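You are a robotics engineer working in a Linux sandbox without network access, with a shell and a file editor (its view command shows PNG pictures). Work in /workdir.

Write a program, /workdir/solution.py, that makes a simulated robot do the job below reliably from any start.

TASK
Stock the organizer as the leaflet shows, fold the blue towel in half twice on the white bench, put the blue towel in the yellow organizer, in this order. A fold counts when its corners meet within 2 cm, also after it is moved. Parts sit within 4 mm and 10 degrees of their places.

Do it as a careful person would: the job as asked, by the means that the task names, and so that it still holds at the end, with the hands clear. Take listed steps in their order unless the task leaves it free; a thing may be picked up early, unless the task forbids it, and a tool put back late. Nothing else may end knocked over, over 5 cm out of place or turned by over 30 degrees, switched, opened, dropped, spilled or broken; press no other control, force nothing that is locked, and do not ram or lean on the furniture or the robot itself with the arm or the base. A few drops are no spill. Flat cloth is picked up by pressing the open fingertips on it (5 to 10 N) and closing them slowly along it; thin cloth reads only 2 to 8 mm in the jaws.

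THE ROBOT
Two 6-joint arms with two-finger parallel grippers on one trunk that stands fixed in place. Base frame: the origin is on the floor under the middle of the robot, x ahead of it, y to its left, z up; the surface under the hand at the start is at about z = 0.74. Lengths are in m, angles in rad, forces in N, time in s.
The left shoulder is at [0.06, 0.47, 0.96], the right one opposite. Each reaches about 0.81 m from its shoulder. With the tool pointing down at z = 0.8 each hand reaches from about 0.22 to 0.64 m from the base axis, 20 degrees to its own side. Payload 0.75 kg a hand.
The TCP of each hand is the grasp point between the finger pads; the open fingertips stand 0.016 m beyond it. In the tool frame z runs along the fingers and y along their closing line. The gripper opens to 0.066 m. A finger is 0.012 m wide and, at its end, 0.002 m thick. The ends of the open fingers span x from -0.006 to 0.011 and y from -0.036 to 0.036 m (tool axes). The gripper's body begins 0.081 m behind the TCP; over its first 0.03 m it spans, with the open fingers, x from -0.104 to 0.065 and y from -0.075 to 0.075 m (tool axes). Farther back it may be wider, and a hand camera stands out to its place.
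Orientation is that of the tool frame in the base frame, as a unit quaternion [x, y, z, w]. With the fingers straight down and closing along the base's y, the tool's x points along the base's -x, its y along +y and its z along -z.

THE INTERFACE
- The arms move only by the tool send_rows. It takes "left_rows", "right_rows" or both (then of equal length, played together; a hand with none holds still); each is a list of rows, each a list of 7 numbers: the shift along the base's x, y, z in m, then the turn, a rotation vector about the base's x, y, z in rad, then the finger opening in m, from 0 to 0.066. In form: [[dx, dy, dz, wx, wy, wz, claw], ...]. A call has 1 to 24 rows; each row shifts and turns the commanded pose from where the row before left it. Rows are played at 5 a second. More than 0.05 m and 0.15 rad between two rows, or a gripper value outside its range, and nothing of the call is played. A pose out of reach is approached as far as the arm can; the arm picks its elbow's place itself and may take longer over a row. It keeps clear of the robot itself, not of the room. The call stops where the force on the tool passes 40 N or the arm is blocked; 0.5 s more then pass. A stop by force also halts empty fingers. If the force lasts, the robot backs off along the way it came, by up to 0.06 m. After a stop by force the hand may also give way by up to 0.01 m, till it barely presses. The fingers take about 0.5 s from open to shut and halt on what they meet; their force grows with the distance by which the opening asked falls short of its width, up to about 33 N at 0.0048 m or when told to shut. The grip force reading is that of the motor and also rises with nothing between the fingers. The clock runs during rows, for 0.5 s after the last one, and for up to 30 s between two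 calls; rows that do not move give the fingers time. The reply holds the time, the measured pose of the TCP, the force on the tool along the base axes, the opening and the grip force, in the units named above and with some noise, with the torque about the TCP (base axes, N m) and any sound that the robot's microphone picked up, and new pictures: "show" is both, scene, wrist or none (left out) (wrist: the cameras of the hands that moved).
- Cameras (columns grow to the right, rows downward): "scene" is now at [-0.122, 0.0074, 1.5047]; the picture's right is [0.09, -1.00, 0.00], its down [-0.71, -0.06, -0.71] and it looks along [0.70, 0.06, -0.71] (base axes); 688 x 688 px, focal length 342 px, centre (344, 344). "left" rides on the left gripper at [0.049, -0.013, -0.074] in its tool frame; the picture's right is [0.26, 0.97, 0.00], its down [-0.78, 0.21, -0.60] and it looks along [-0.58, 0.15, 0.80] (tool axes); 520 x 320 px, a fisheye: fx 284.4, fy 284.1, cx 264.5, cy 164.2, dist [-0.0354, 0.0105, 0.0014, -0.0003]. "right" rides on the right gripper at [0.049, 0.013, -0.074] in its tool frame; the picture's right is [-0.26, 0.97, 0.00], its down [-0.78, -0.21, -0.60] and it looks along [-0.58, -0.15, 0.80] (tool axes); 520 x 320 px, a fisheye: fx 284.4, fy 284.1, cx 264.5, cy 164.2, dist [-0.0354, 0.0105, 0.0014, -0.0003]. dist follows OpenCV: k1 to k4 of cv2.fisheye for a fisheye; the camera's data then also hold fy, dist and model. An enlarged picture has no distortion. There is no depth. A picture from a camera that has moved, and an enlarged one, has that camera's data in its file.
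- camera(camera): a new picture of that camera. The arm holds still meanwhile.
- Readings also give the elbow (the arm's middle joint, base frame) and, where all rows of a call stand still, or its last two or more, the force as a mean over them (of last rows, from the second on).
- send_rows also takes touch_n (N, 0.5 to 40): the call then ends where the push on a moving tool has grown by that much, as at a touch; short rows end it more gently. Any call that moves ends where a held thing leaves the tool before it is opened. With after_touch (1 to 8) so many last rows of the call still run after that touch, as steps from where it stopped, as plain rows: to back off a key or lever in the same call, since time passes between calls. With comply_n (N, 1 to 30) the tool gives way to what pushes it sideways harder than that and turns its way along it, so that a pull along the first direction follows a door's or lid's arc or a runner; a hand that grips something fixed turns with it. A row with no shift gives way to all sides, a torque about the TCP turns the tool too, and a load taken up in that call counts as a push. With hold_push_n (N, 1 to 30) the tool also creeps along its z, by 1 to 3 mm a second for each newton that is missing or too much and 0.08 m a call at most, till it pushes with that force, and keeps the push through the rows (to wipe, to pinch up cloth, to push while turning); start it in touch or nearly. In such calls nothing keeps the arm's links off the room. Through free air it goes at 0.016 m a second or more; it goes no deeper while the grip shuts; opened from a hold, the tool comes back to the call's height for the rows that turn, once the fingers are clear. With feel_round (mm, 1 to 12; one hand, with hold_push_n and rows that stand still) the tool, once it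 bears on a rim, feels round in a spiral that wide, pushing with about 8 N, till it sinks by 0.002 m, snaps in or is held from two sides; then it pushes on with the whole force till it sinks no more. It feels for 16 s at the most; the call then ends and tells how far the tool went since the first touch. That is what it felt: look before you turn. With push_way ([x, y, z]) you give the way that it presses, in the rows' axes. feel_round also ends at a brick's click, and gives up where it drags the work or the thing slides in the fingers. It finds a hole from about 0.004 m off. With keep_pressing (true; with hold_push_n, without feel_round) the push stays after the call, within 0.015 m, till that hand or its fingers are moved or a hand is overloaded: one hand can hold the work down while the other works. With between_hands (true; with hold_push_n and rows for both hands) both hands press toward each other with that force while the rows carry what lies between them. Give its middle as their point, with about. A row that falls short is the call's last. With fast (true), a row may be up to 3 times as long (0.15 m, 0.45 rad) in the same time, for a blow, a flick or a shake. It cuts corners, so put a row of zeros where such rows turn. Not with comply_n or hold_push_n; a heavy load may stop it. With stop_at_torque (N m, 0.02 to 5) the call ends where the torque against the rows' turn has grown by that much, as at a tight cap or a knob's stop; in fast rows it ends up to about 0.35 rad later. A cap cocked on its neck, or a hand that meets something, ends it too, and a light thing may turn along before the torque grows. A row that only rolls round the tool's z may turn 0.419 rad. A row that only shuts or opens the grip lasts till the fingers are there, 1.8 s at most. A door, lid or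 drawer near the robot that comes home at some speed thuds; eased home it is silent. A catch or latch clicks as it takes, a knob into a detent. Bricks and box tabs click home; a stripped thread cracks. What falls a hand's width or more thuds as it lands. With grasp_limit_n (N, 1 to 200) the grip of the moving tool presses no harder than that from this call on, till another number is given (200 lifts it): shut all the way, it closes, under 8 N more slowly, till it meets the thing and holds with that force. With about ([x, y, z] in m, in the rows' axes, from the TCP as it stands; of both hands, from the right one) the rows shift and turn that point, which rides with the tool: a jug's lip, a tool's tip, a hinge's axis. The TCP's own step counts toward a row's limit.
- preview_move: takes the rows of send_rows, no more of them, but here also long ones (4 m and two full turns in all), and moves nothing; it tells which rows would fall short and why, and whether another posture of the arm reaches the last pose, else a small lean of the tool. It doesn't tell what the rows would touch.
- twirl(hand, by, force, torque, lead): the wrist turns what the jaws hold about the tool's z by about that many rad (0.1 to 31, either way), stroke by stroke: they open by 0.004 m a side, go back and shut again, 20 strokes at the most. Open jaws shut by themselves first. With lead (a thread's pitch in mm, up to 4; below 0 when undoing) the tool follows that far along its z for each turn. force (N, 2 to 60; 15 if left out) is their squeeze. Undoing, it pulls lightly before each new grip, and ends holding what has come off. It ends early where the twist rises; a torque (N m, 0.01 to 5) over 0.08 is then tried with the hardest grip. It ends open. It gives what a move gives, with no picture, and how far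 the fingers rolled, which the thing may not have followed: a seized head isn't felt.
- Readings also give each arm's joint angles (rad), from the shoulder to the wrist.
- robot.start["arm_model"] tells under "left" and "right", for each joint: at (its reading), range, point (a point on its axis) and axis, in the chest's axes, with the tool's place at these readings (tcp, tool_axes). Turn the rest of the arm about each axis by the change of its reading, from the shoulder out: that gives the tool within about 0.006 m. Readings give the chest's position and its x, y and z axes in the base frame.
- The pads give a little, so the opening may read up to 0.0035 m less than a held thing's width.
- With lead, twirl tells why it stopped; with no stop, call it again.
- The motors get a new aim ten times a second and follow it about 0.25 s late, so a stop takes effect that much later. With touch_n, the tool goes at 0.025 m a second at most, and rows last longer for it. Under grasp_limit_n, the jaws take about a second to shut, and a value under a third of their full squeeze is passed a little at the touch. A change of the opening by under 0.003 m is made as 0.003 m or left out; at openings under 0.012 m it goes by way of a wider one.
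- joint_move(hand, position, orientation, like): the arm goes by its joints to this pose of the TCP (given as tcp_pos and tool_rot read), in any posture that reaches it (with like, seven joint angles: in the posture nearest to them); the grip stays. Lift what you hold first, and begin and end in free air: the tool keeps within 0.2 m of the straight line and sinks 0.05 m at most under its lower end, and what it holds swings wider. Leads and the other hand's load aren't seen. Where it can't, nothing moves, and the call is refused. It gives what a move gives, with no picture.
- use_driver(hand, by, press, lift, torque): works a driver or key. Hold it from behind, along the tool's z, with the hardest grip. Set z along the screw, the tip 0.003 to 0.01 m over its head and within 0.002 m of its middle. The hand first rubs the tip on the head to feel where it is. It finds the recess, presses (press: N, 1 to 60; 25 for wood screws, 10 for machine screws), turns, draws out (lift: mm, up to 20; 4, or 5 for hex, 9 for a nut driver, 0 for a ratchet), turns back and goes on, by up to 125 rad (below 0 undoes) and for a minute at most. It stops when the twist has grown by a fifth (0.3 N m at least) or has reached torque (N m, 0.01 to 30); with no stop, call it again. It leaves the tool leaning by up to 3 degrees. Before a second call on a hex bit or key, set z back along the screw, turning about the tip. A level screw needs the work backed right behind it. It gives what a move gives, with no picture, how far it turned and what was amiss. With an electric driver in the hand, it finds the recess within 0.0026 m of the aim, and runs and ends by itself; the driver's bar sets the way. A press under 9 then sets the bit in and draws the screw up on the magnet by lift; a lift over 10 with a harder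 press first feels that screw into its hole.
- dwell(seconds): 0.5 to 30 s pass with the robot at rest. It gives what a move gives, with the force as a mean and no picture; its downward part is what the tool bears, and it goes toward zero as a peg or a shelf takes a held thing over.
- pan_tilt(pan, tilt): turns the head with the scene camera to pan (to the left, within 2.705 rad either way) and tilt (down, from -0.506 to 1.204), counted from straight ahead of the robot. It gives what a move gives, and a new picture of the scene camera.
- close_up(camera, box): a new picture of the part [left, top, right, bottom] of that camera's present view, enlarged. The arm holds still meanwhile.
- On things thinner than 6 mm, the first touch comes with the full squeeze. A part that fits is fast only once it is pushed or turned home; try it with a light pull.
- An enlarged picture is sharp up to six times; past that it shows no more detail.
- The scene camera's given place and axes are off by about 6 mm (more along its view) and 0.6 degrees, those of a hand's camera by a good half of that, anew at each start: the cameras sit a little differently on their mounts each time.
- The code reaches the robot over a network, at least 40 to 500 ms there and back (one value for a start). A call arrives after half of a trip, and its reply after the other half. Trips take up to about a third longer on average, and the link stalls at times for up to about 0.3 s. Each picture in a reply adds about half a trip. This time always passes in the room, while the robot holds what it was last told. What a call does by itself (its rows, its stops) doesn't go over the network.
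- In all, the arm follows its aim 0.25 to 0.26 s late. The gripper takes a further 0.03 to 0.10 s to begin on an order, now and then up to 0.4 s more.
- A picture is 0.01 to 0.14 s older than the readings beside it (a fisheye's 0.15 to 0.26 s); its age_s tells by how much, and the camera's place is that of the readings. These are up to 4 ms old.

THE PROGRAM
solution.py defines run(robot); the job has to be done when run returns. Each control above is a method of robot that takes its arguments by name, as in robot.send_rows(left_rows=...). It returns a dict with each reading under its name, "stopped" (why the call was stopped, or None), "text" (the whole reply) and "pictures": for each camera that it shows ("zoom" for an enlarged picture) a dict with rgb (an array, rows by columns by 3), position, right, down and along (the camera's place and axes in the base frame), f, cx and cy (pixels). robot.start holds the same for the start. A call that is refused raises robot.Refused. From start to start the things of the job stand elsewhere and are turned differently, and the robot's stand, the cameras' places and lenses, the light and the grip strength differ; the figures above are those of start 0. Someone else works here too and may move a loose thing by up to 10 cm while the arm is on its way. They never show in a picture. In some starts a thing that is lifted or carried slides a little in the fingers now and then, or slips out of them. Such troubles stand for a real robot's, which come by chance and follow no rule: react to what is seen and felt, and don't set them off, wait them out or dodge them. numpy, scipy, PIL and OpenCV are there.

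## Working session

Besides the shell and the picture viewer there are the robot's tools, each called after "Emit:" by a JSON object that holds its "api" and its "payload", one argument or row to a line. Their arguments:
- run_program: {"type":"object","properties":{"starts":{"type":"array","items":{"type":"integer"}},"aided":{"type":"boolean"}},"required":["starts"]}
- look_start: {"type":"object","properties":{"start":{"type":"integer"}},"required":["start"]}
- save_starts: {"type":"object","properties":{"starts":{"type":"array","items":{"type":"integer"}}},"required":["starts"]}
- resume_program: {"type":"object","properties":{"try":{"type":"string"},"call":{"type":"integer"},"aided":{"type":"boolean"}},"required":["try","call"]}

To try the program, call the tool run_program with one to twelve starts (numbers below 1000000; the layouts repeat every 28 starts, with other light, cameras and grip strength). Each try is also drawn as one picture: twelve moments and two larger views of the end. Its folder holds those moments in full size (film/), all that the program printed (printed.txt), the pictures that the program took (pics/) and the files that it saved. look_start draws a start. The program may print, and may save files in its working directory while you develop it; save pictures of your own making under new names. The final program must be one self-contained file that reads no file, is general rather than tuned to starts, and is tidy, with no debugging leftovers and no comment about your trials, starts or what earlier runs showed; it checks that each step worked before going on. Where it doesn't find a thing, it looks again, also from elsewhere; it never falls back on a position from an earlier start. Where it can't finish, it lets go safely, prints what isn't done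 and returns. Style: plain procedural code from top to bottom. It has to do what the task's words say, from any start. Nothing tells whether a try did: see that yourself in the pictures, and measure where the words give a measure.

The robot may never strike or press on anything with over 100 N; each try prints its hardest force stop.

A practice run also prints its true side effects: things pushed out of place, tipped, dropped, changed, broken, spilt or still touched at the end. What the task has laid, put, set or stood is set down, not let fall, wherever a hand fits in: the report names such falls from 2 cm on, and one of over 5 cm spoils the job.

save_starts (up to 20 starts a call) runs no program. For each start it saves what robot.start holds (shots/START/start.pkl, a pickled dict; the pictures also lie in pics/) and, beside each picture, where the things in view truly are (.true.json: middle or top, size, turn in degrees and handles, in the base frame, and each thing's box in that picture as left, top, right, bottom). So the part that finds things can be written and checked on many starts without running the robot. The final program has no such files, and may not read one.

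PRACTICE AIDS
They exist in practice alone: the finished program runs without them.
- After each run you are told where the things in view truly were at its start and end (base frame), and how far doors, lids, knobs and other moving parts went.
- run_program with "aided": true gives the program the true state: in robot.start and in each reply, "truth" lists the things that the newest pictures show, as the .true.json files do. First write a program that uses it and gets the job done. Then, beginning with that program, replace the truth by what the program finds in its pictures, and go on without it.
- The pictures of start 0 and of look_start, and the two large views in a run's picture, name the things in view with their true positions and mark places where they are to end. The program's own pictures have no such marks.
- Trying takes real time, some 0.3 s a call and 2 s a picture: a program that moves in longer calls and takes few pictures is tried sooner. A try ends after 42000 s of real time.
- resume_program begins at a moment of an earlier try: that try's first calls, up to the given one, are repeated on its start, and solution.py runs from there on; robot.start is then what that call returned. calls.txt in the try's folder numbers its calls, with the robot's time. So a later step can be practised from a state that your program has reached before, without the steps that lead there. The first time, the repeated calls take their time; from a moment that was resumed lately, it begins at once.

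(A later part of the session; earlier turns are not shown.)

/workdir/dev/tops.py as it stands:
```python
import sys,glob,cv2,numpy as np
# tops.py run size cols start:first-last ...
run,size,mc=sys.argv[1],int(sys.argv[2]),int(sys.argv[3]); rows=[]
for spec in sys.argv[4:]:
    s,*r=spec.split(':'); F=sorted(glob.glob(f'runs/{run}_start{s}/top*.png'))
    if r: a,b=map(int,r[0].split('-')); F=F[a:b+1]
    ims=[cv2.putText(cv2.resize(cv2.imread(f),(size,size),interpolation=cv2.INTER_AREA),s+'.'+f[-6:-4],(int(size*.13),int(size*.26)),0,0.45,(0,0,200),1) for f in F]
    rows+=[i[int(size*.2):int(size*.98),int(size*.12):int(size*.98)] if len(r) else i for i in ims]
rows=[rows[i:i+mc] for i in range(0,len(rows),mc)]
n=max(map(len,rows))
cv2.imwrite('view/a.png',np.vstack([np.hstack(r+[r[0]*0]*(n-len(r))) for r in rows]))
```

View /workdir/view/b.png

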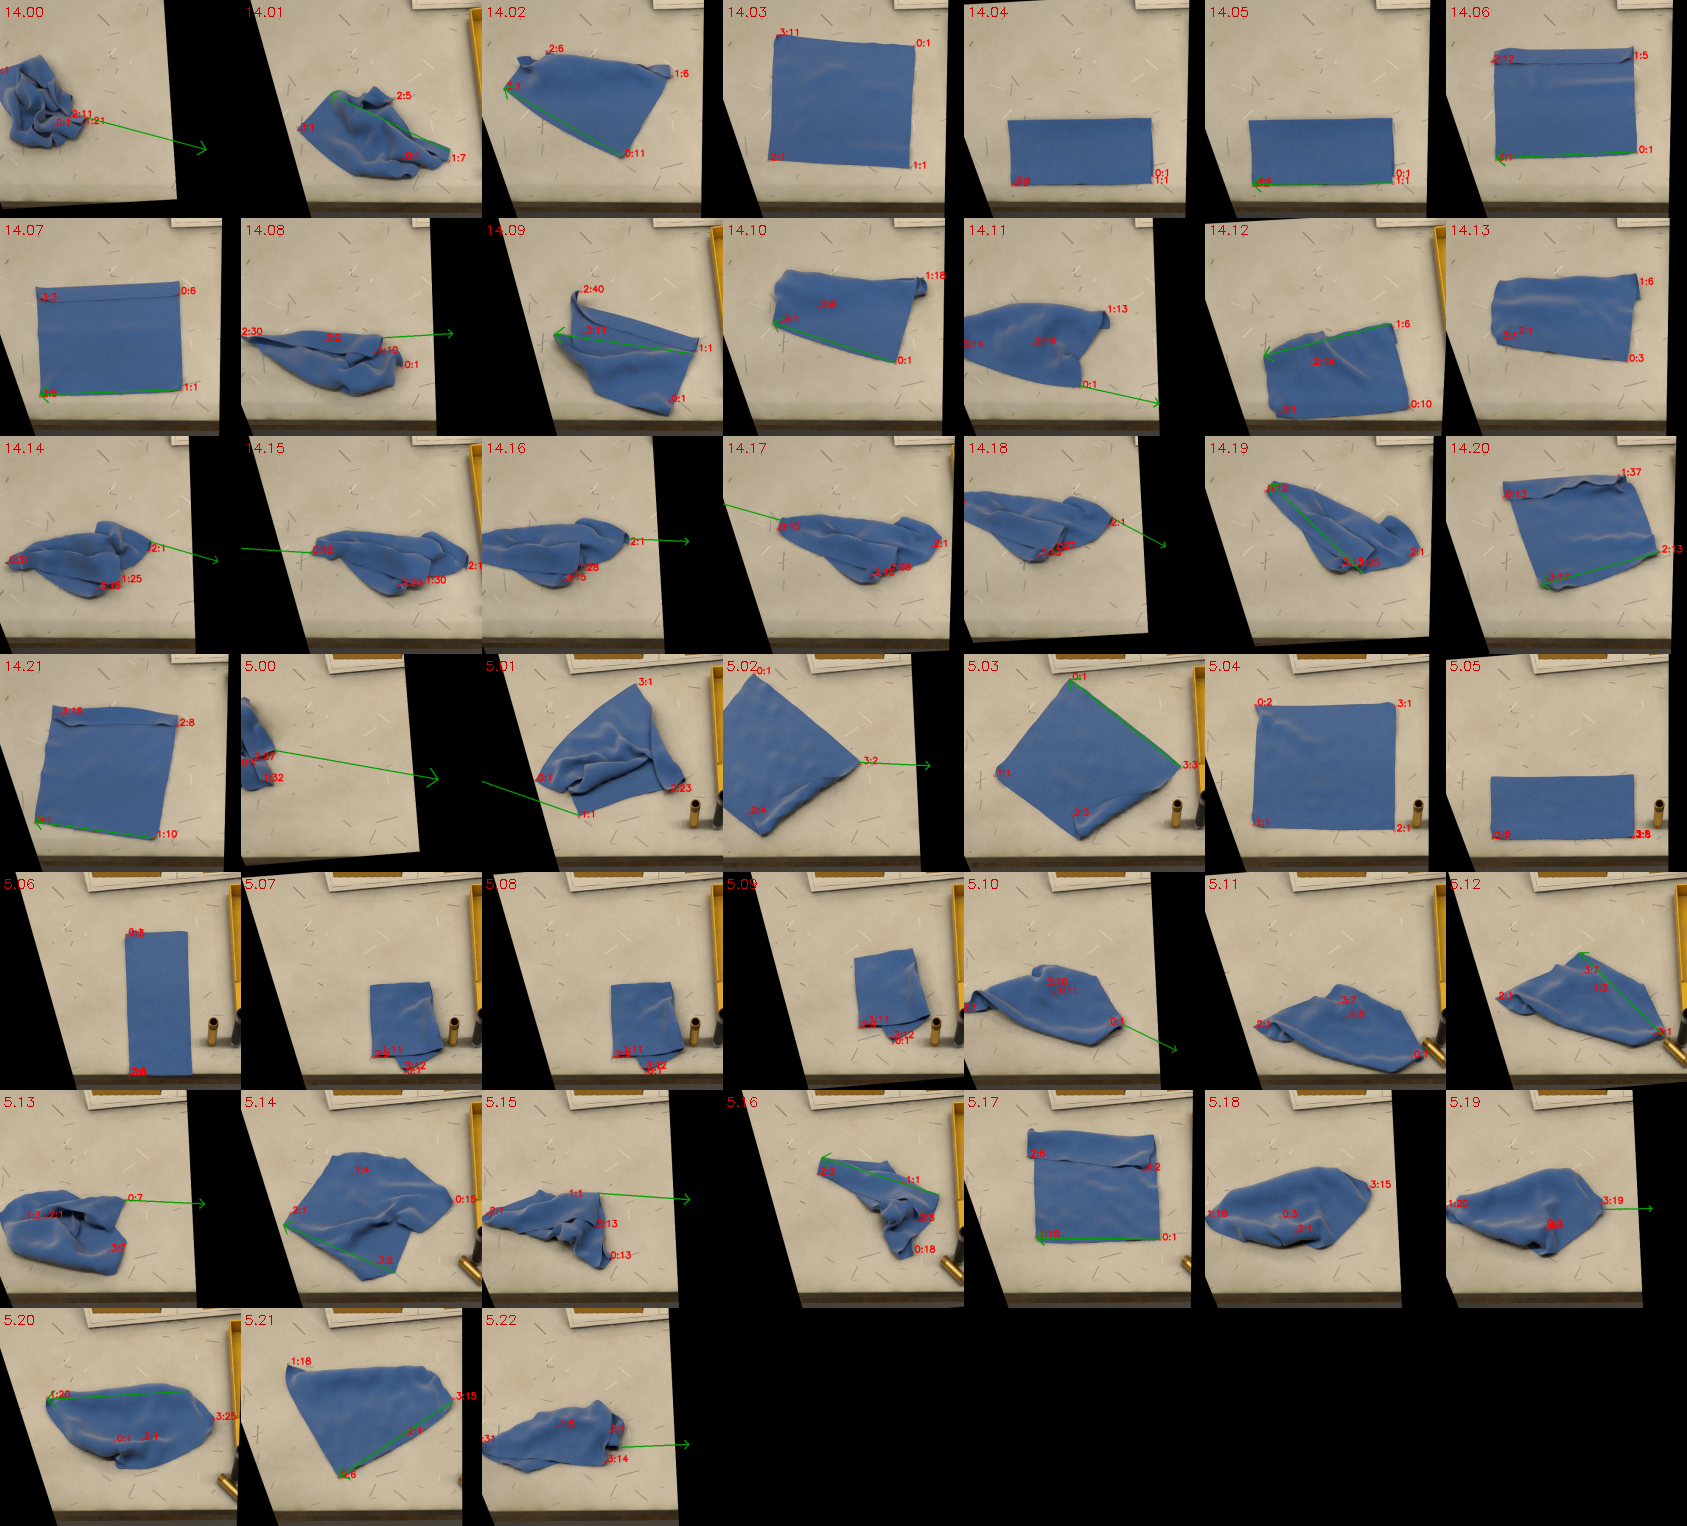

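View /workdir/view/a.png

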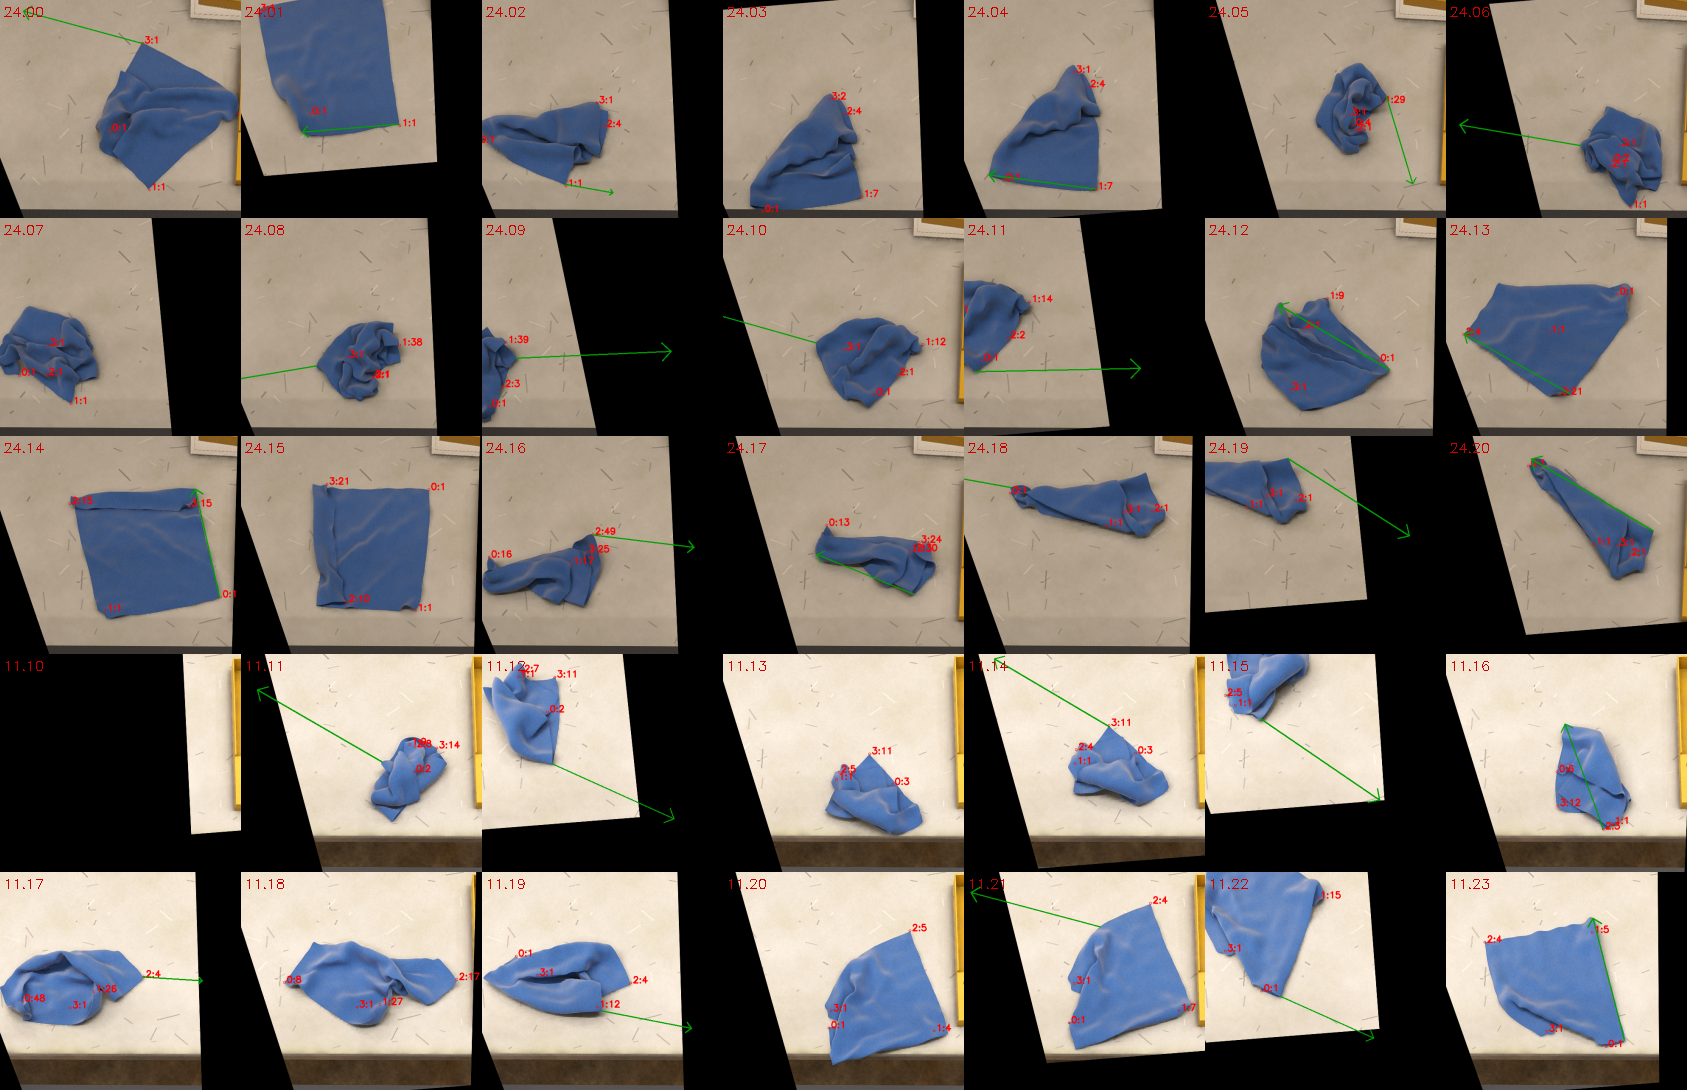

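```bash
cd /workdir; python3 dev/tops.py 117 250 8 10:0-27 16:0-27 ; cp view/a.png view/b.png; python3 dev/tops.py 117 250 8 20:0-24 15:4-23 11:5-9 25:8-17; grep -E "half|LOOK|spread" runs/117_start14/log.txt | sed -n '5,22p' | cut -c1-120
```

```text
210    spread [319] [296] [0.0018, 0.0018]
238 LOOK area 0.97
238    half [0, 3] [333] ([2, 1], [2]) [297]
276 LOOK area 0.52
325    spread [328] [291] [0.0024, 0.0024]
351 LOOK area 0.84
376    spread [331] [300] [0.0018, 0.0021]
402 LOOK area 0.86
431    spread [332] [310] [0.0021, 0.0028]
467 LOOK area 0.34
495 LOOK area 0.52
523    spread [328] [281] [0.0021, 0.0024]
552 LOOK area 0.54
578    spread [302] [271] [0.0032, 0.0]
607 LOOK area 0.51
634 LOOK area 0.61
663    spread [308] [277] [0.0021, 0.0032]
690 LOOK area 0.59
```

View /workdir/view/b.png

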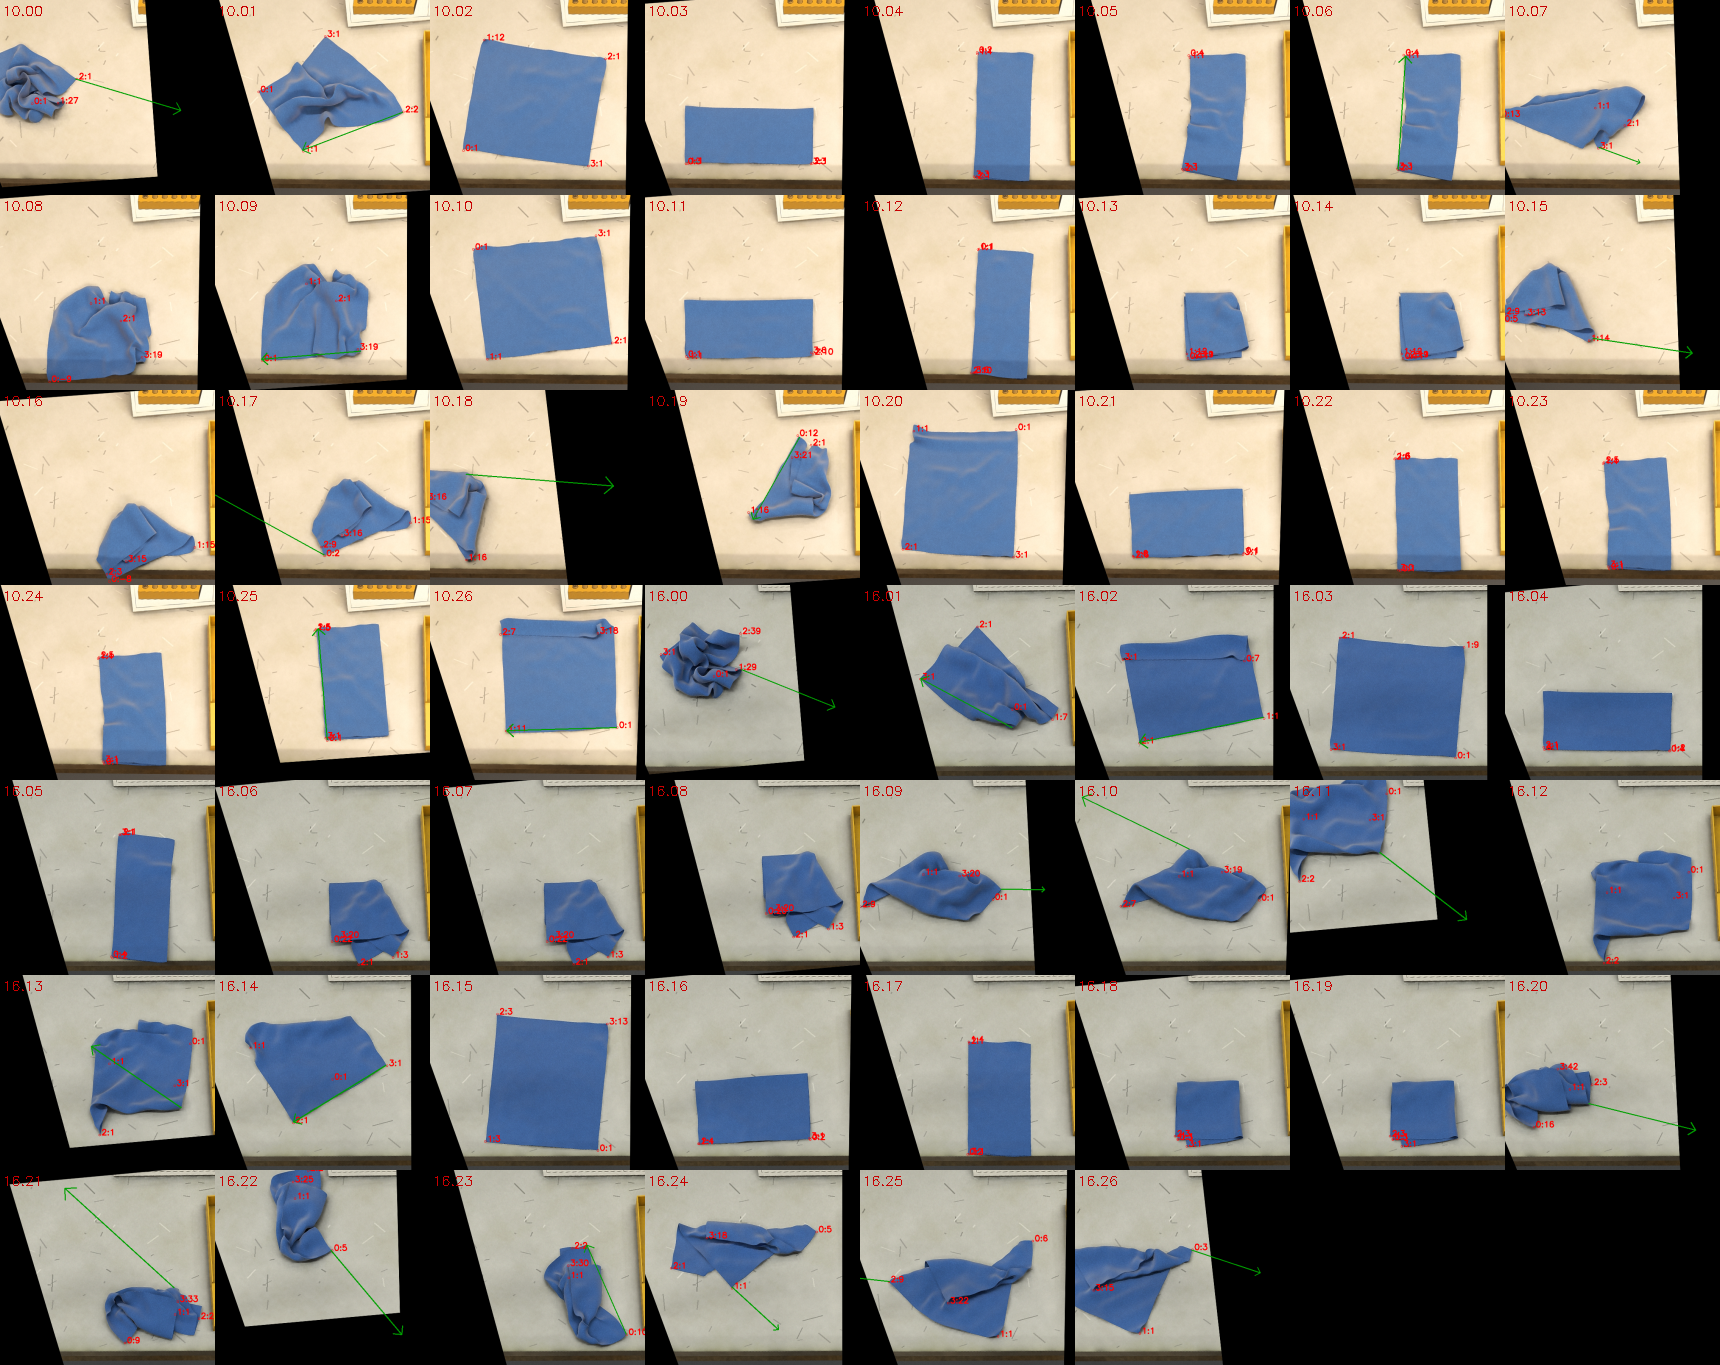

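View /workdir/view/a.png

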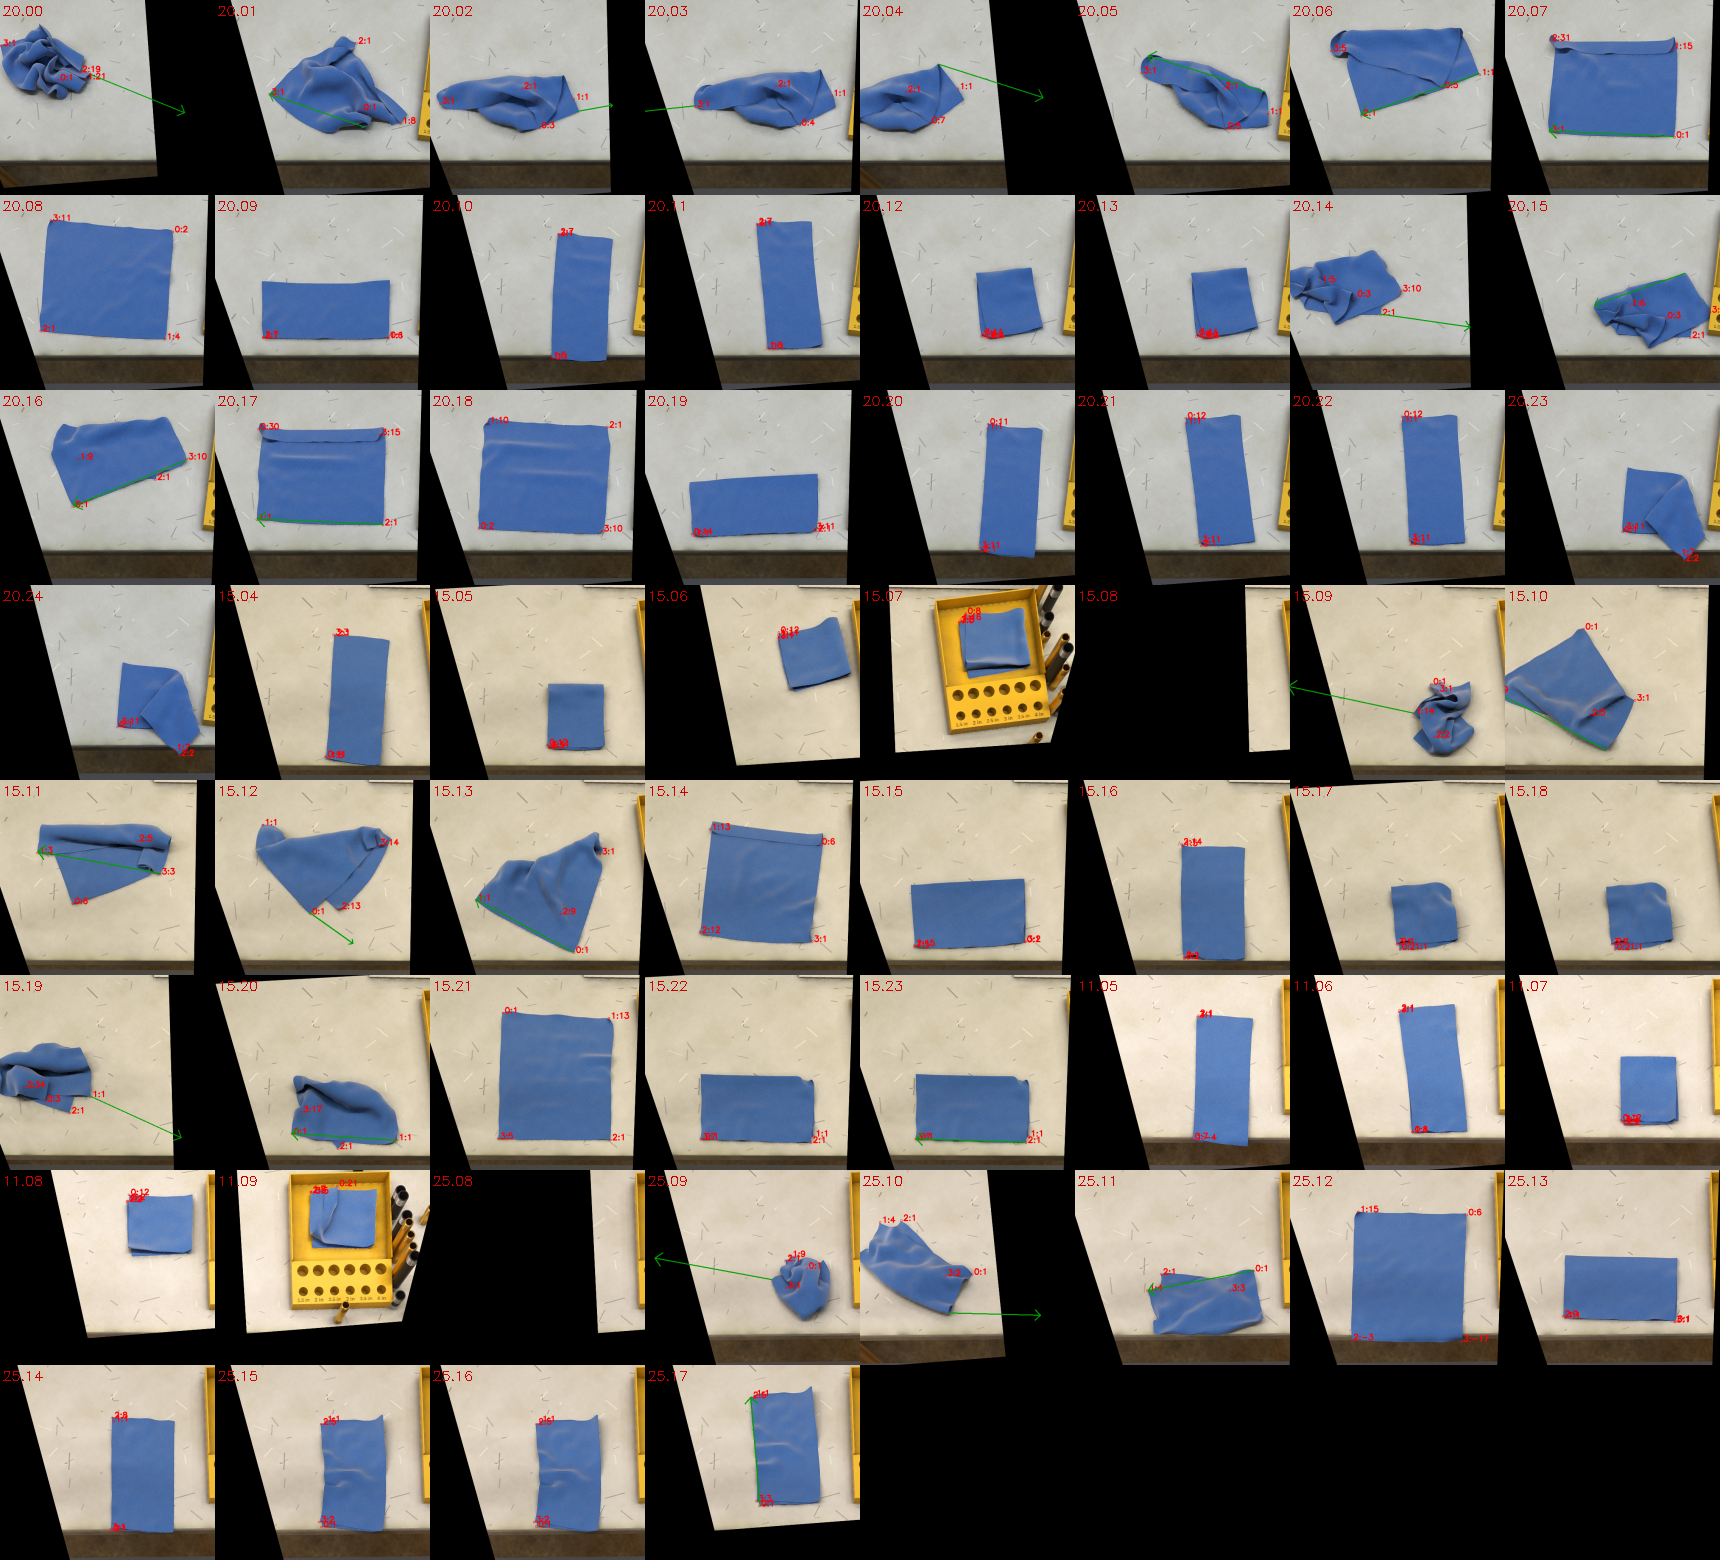

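```bash
cd /workdir; ls; ls dev | head -150; wc dev/p*.py
```

```text
__pycache__
cache
dev
pics
runs
shots
solution.py
start0
view
an1.py
an2.py
an3.py
an4.py
an5.py
an6.py
an7.py
an8.py
b.sh
base.py
c1.py
c2.py
c3.py
c4.py
c5.py
cal0.py
cal1.py
chain.py
chain2.py
chain3.py
cloth.py
copt.py
crop.py
cz.py
e1.py
e10.py
e11.py
e12.py
e13.py
e14.py
e15.py
e16.py
e17.py
e18.py
e19.py
e2.py
e20.py
e21.py
e22.py
e23.py
e24.py
e25.py
e27.py
e28.py
e29.py
e3.py
e30.py
e31.py
e32.py
e33.py
e34.py
e35.py
e36.py
e37.py
e38.py
e39.py
e4.py
e40.py
e41.py
e42.py
e43.py
e44.py
e45.py
e46.py
e47.py
e48.py
e49.py
e5.py
e50.py
e51.py
e52.py
e6.py
e60.py
e7.py
e8.py
e9.py
f1v.py
fac.py
g2.py
gr.py
jit.py
js.py
js2.py
kin0.py
kv.py
lib.py
mm.py
mock.py
mont.py
motion.py
mv.py
n_ver.py
old
old_p2_114.py
old_p3_114.py
old_p5_026.py
old_p5_054.py
old_p5_073.py
old_p5_080.py
old_p5_081.py
old_p5_082.py
old_p5_085.py
old_p5_098.py
old_p5_107.py
old_p5_114.py
old_p6_045.py
old_p6_048.py
old_p6_052.py
old_p6_053.py
old_p6_054.py
old_p6_073.py
old_p6_080.py
old_p6_081.py
old_p6_082.py
old_p6_085.py
old_p6_098.py
old_p6_107.py
old_p6_114.py
p1_core.py
p2_see.py
p3_stock.py
p4_slide.py
p5_towel.py
p6_fold.py
pm.py
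queue.json
r.sh
r1.py
r2.py
s1.py
sc.py
seq.py
sheet0.py
show.py
sp.py
sv.py
t1.py
t12.py
t14.py
t18.py
t22.py
t24.py
t25.py
t26.py
t27.py
t_push.py
tl.py
tops.py
tv.py
two.sh
   484   2647  22188 dev/p1_core.py
   413   2715  21821 dev/p2_see.py
   576   3662  29873 dev/p3_stock.py
   124    785   6368 dev/p4_slide.py
   776   5285  41901 dev/p5_towel.py
   302   2038  16002 dev/p6_fold.py
     8     19    435 dev/pm.py
  2683  17151 138588 total
```

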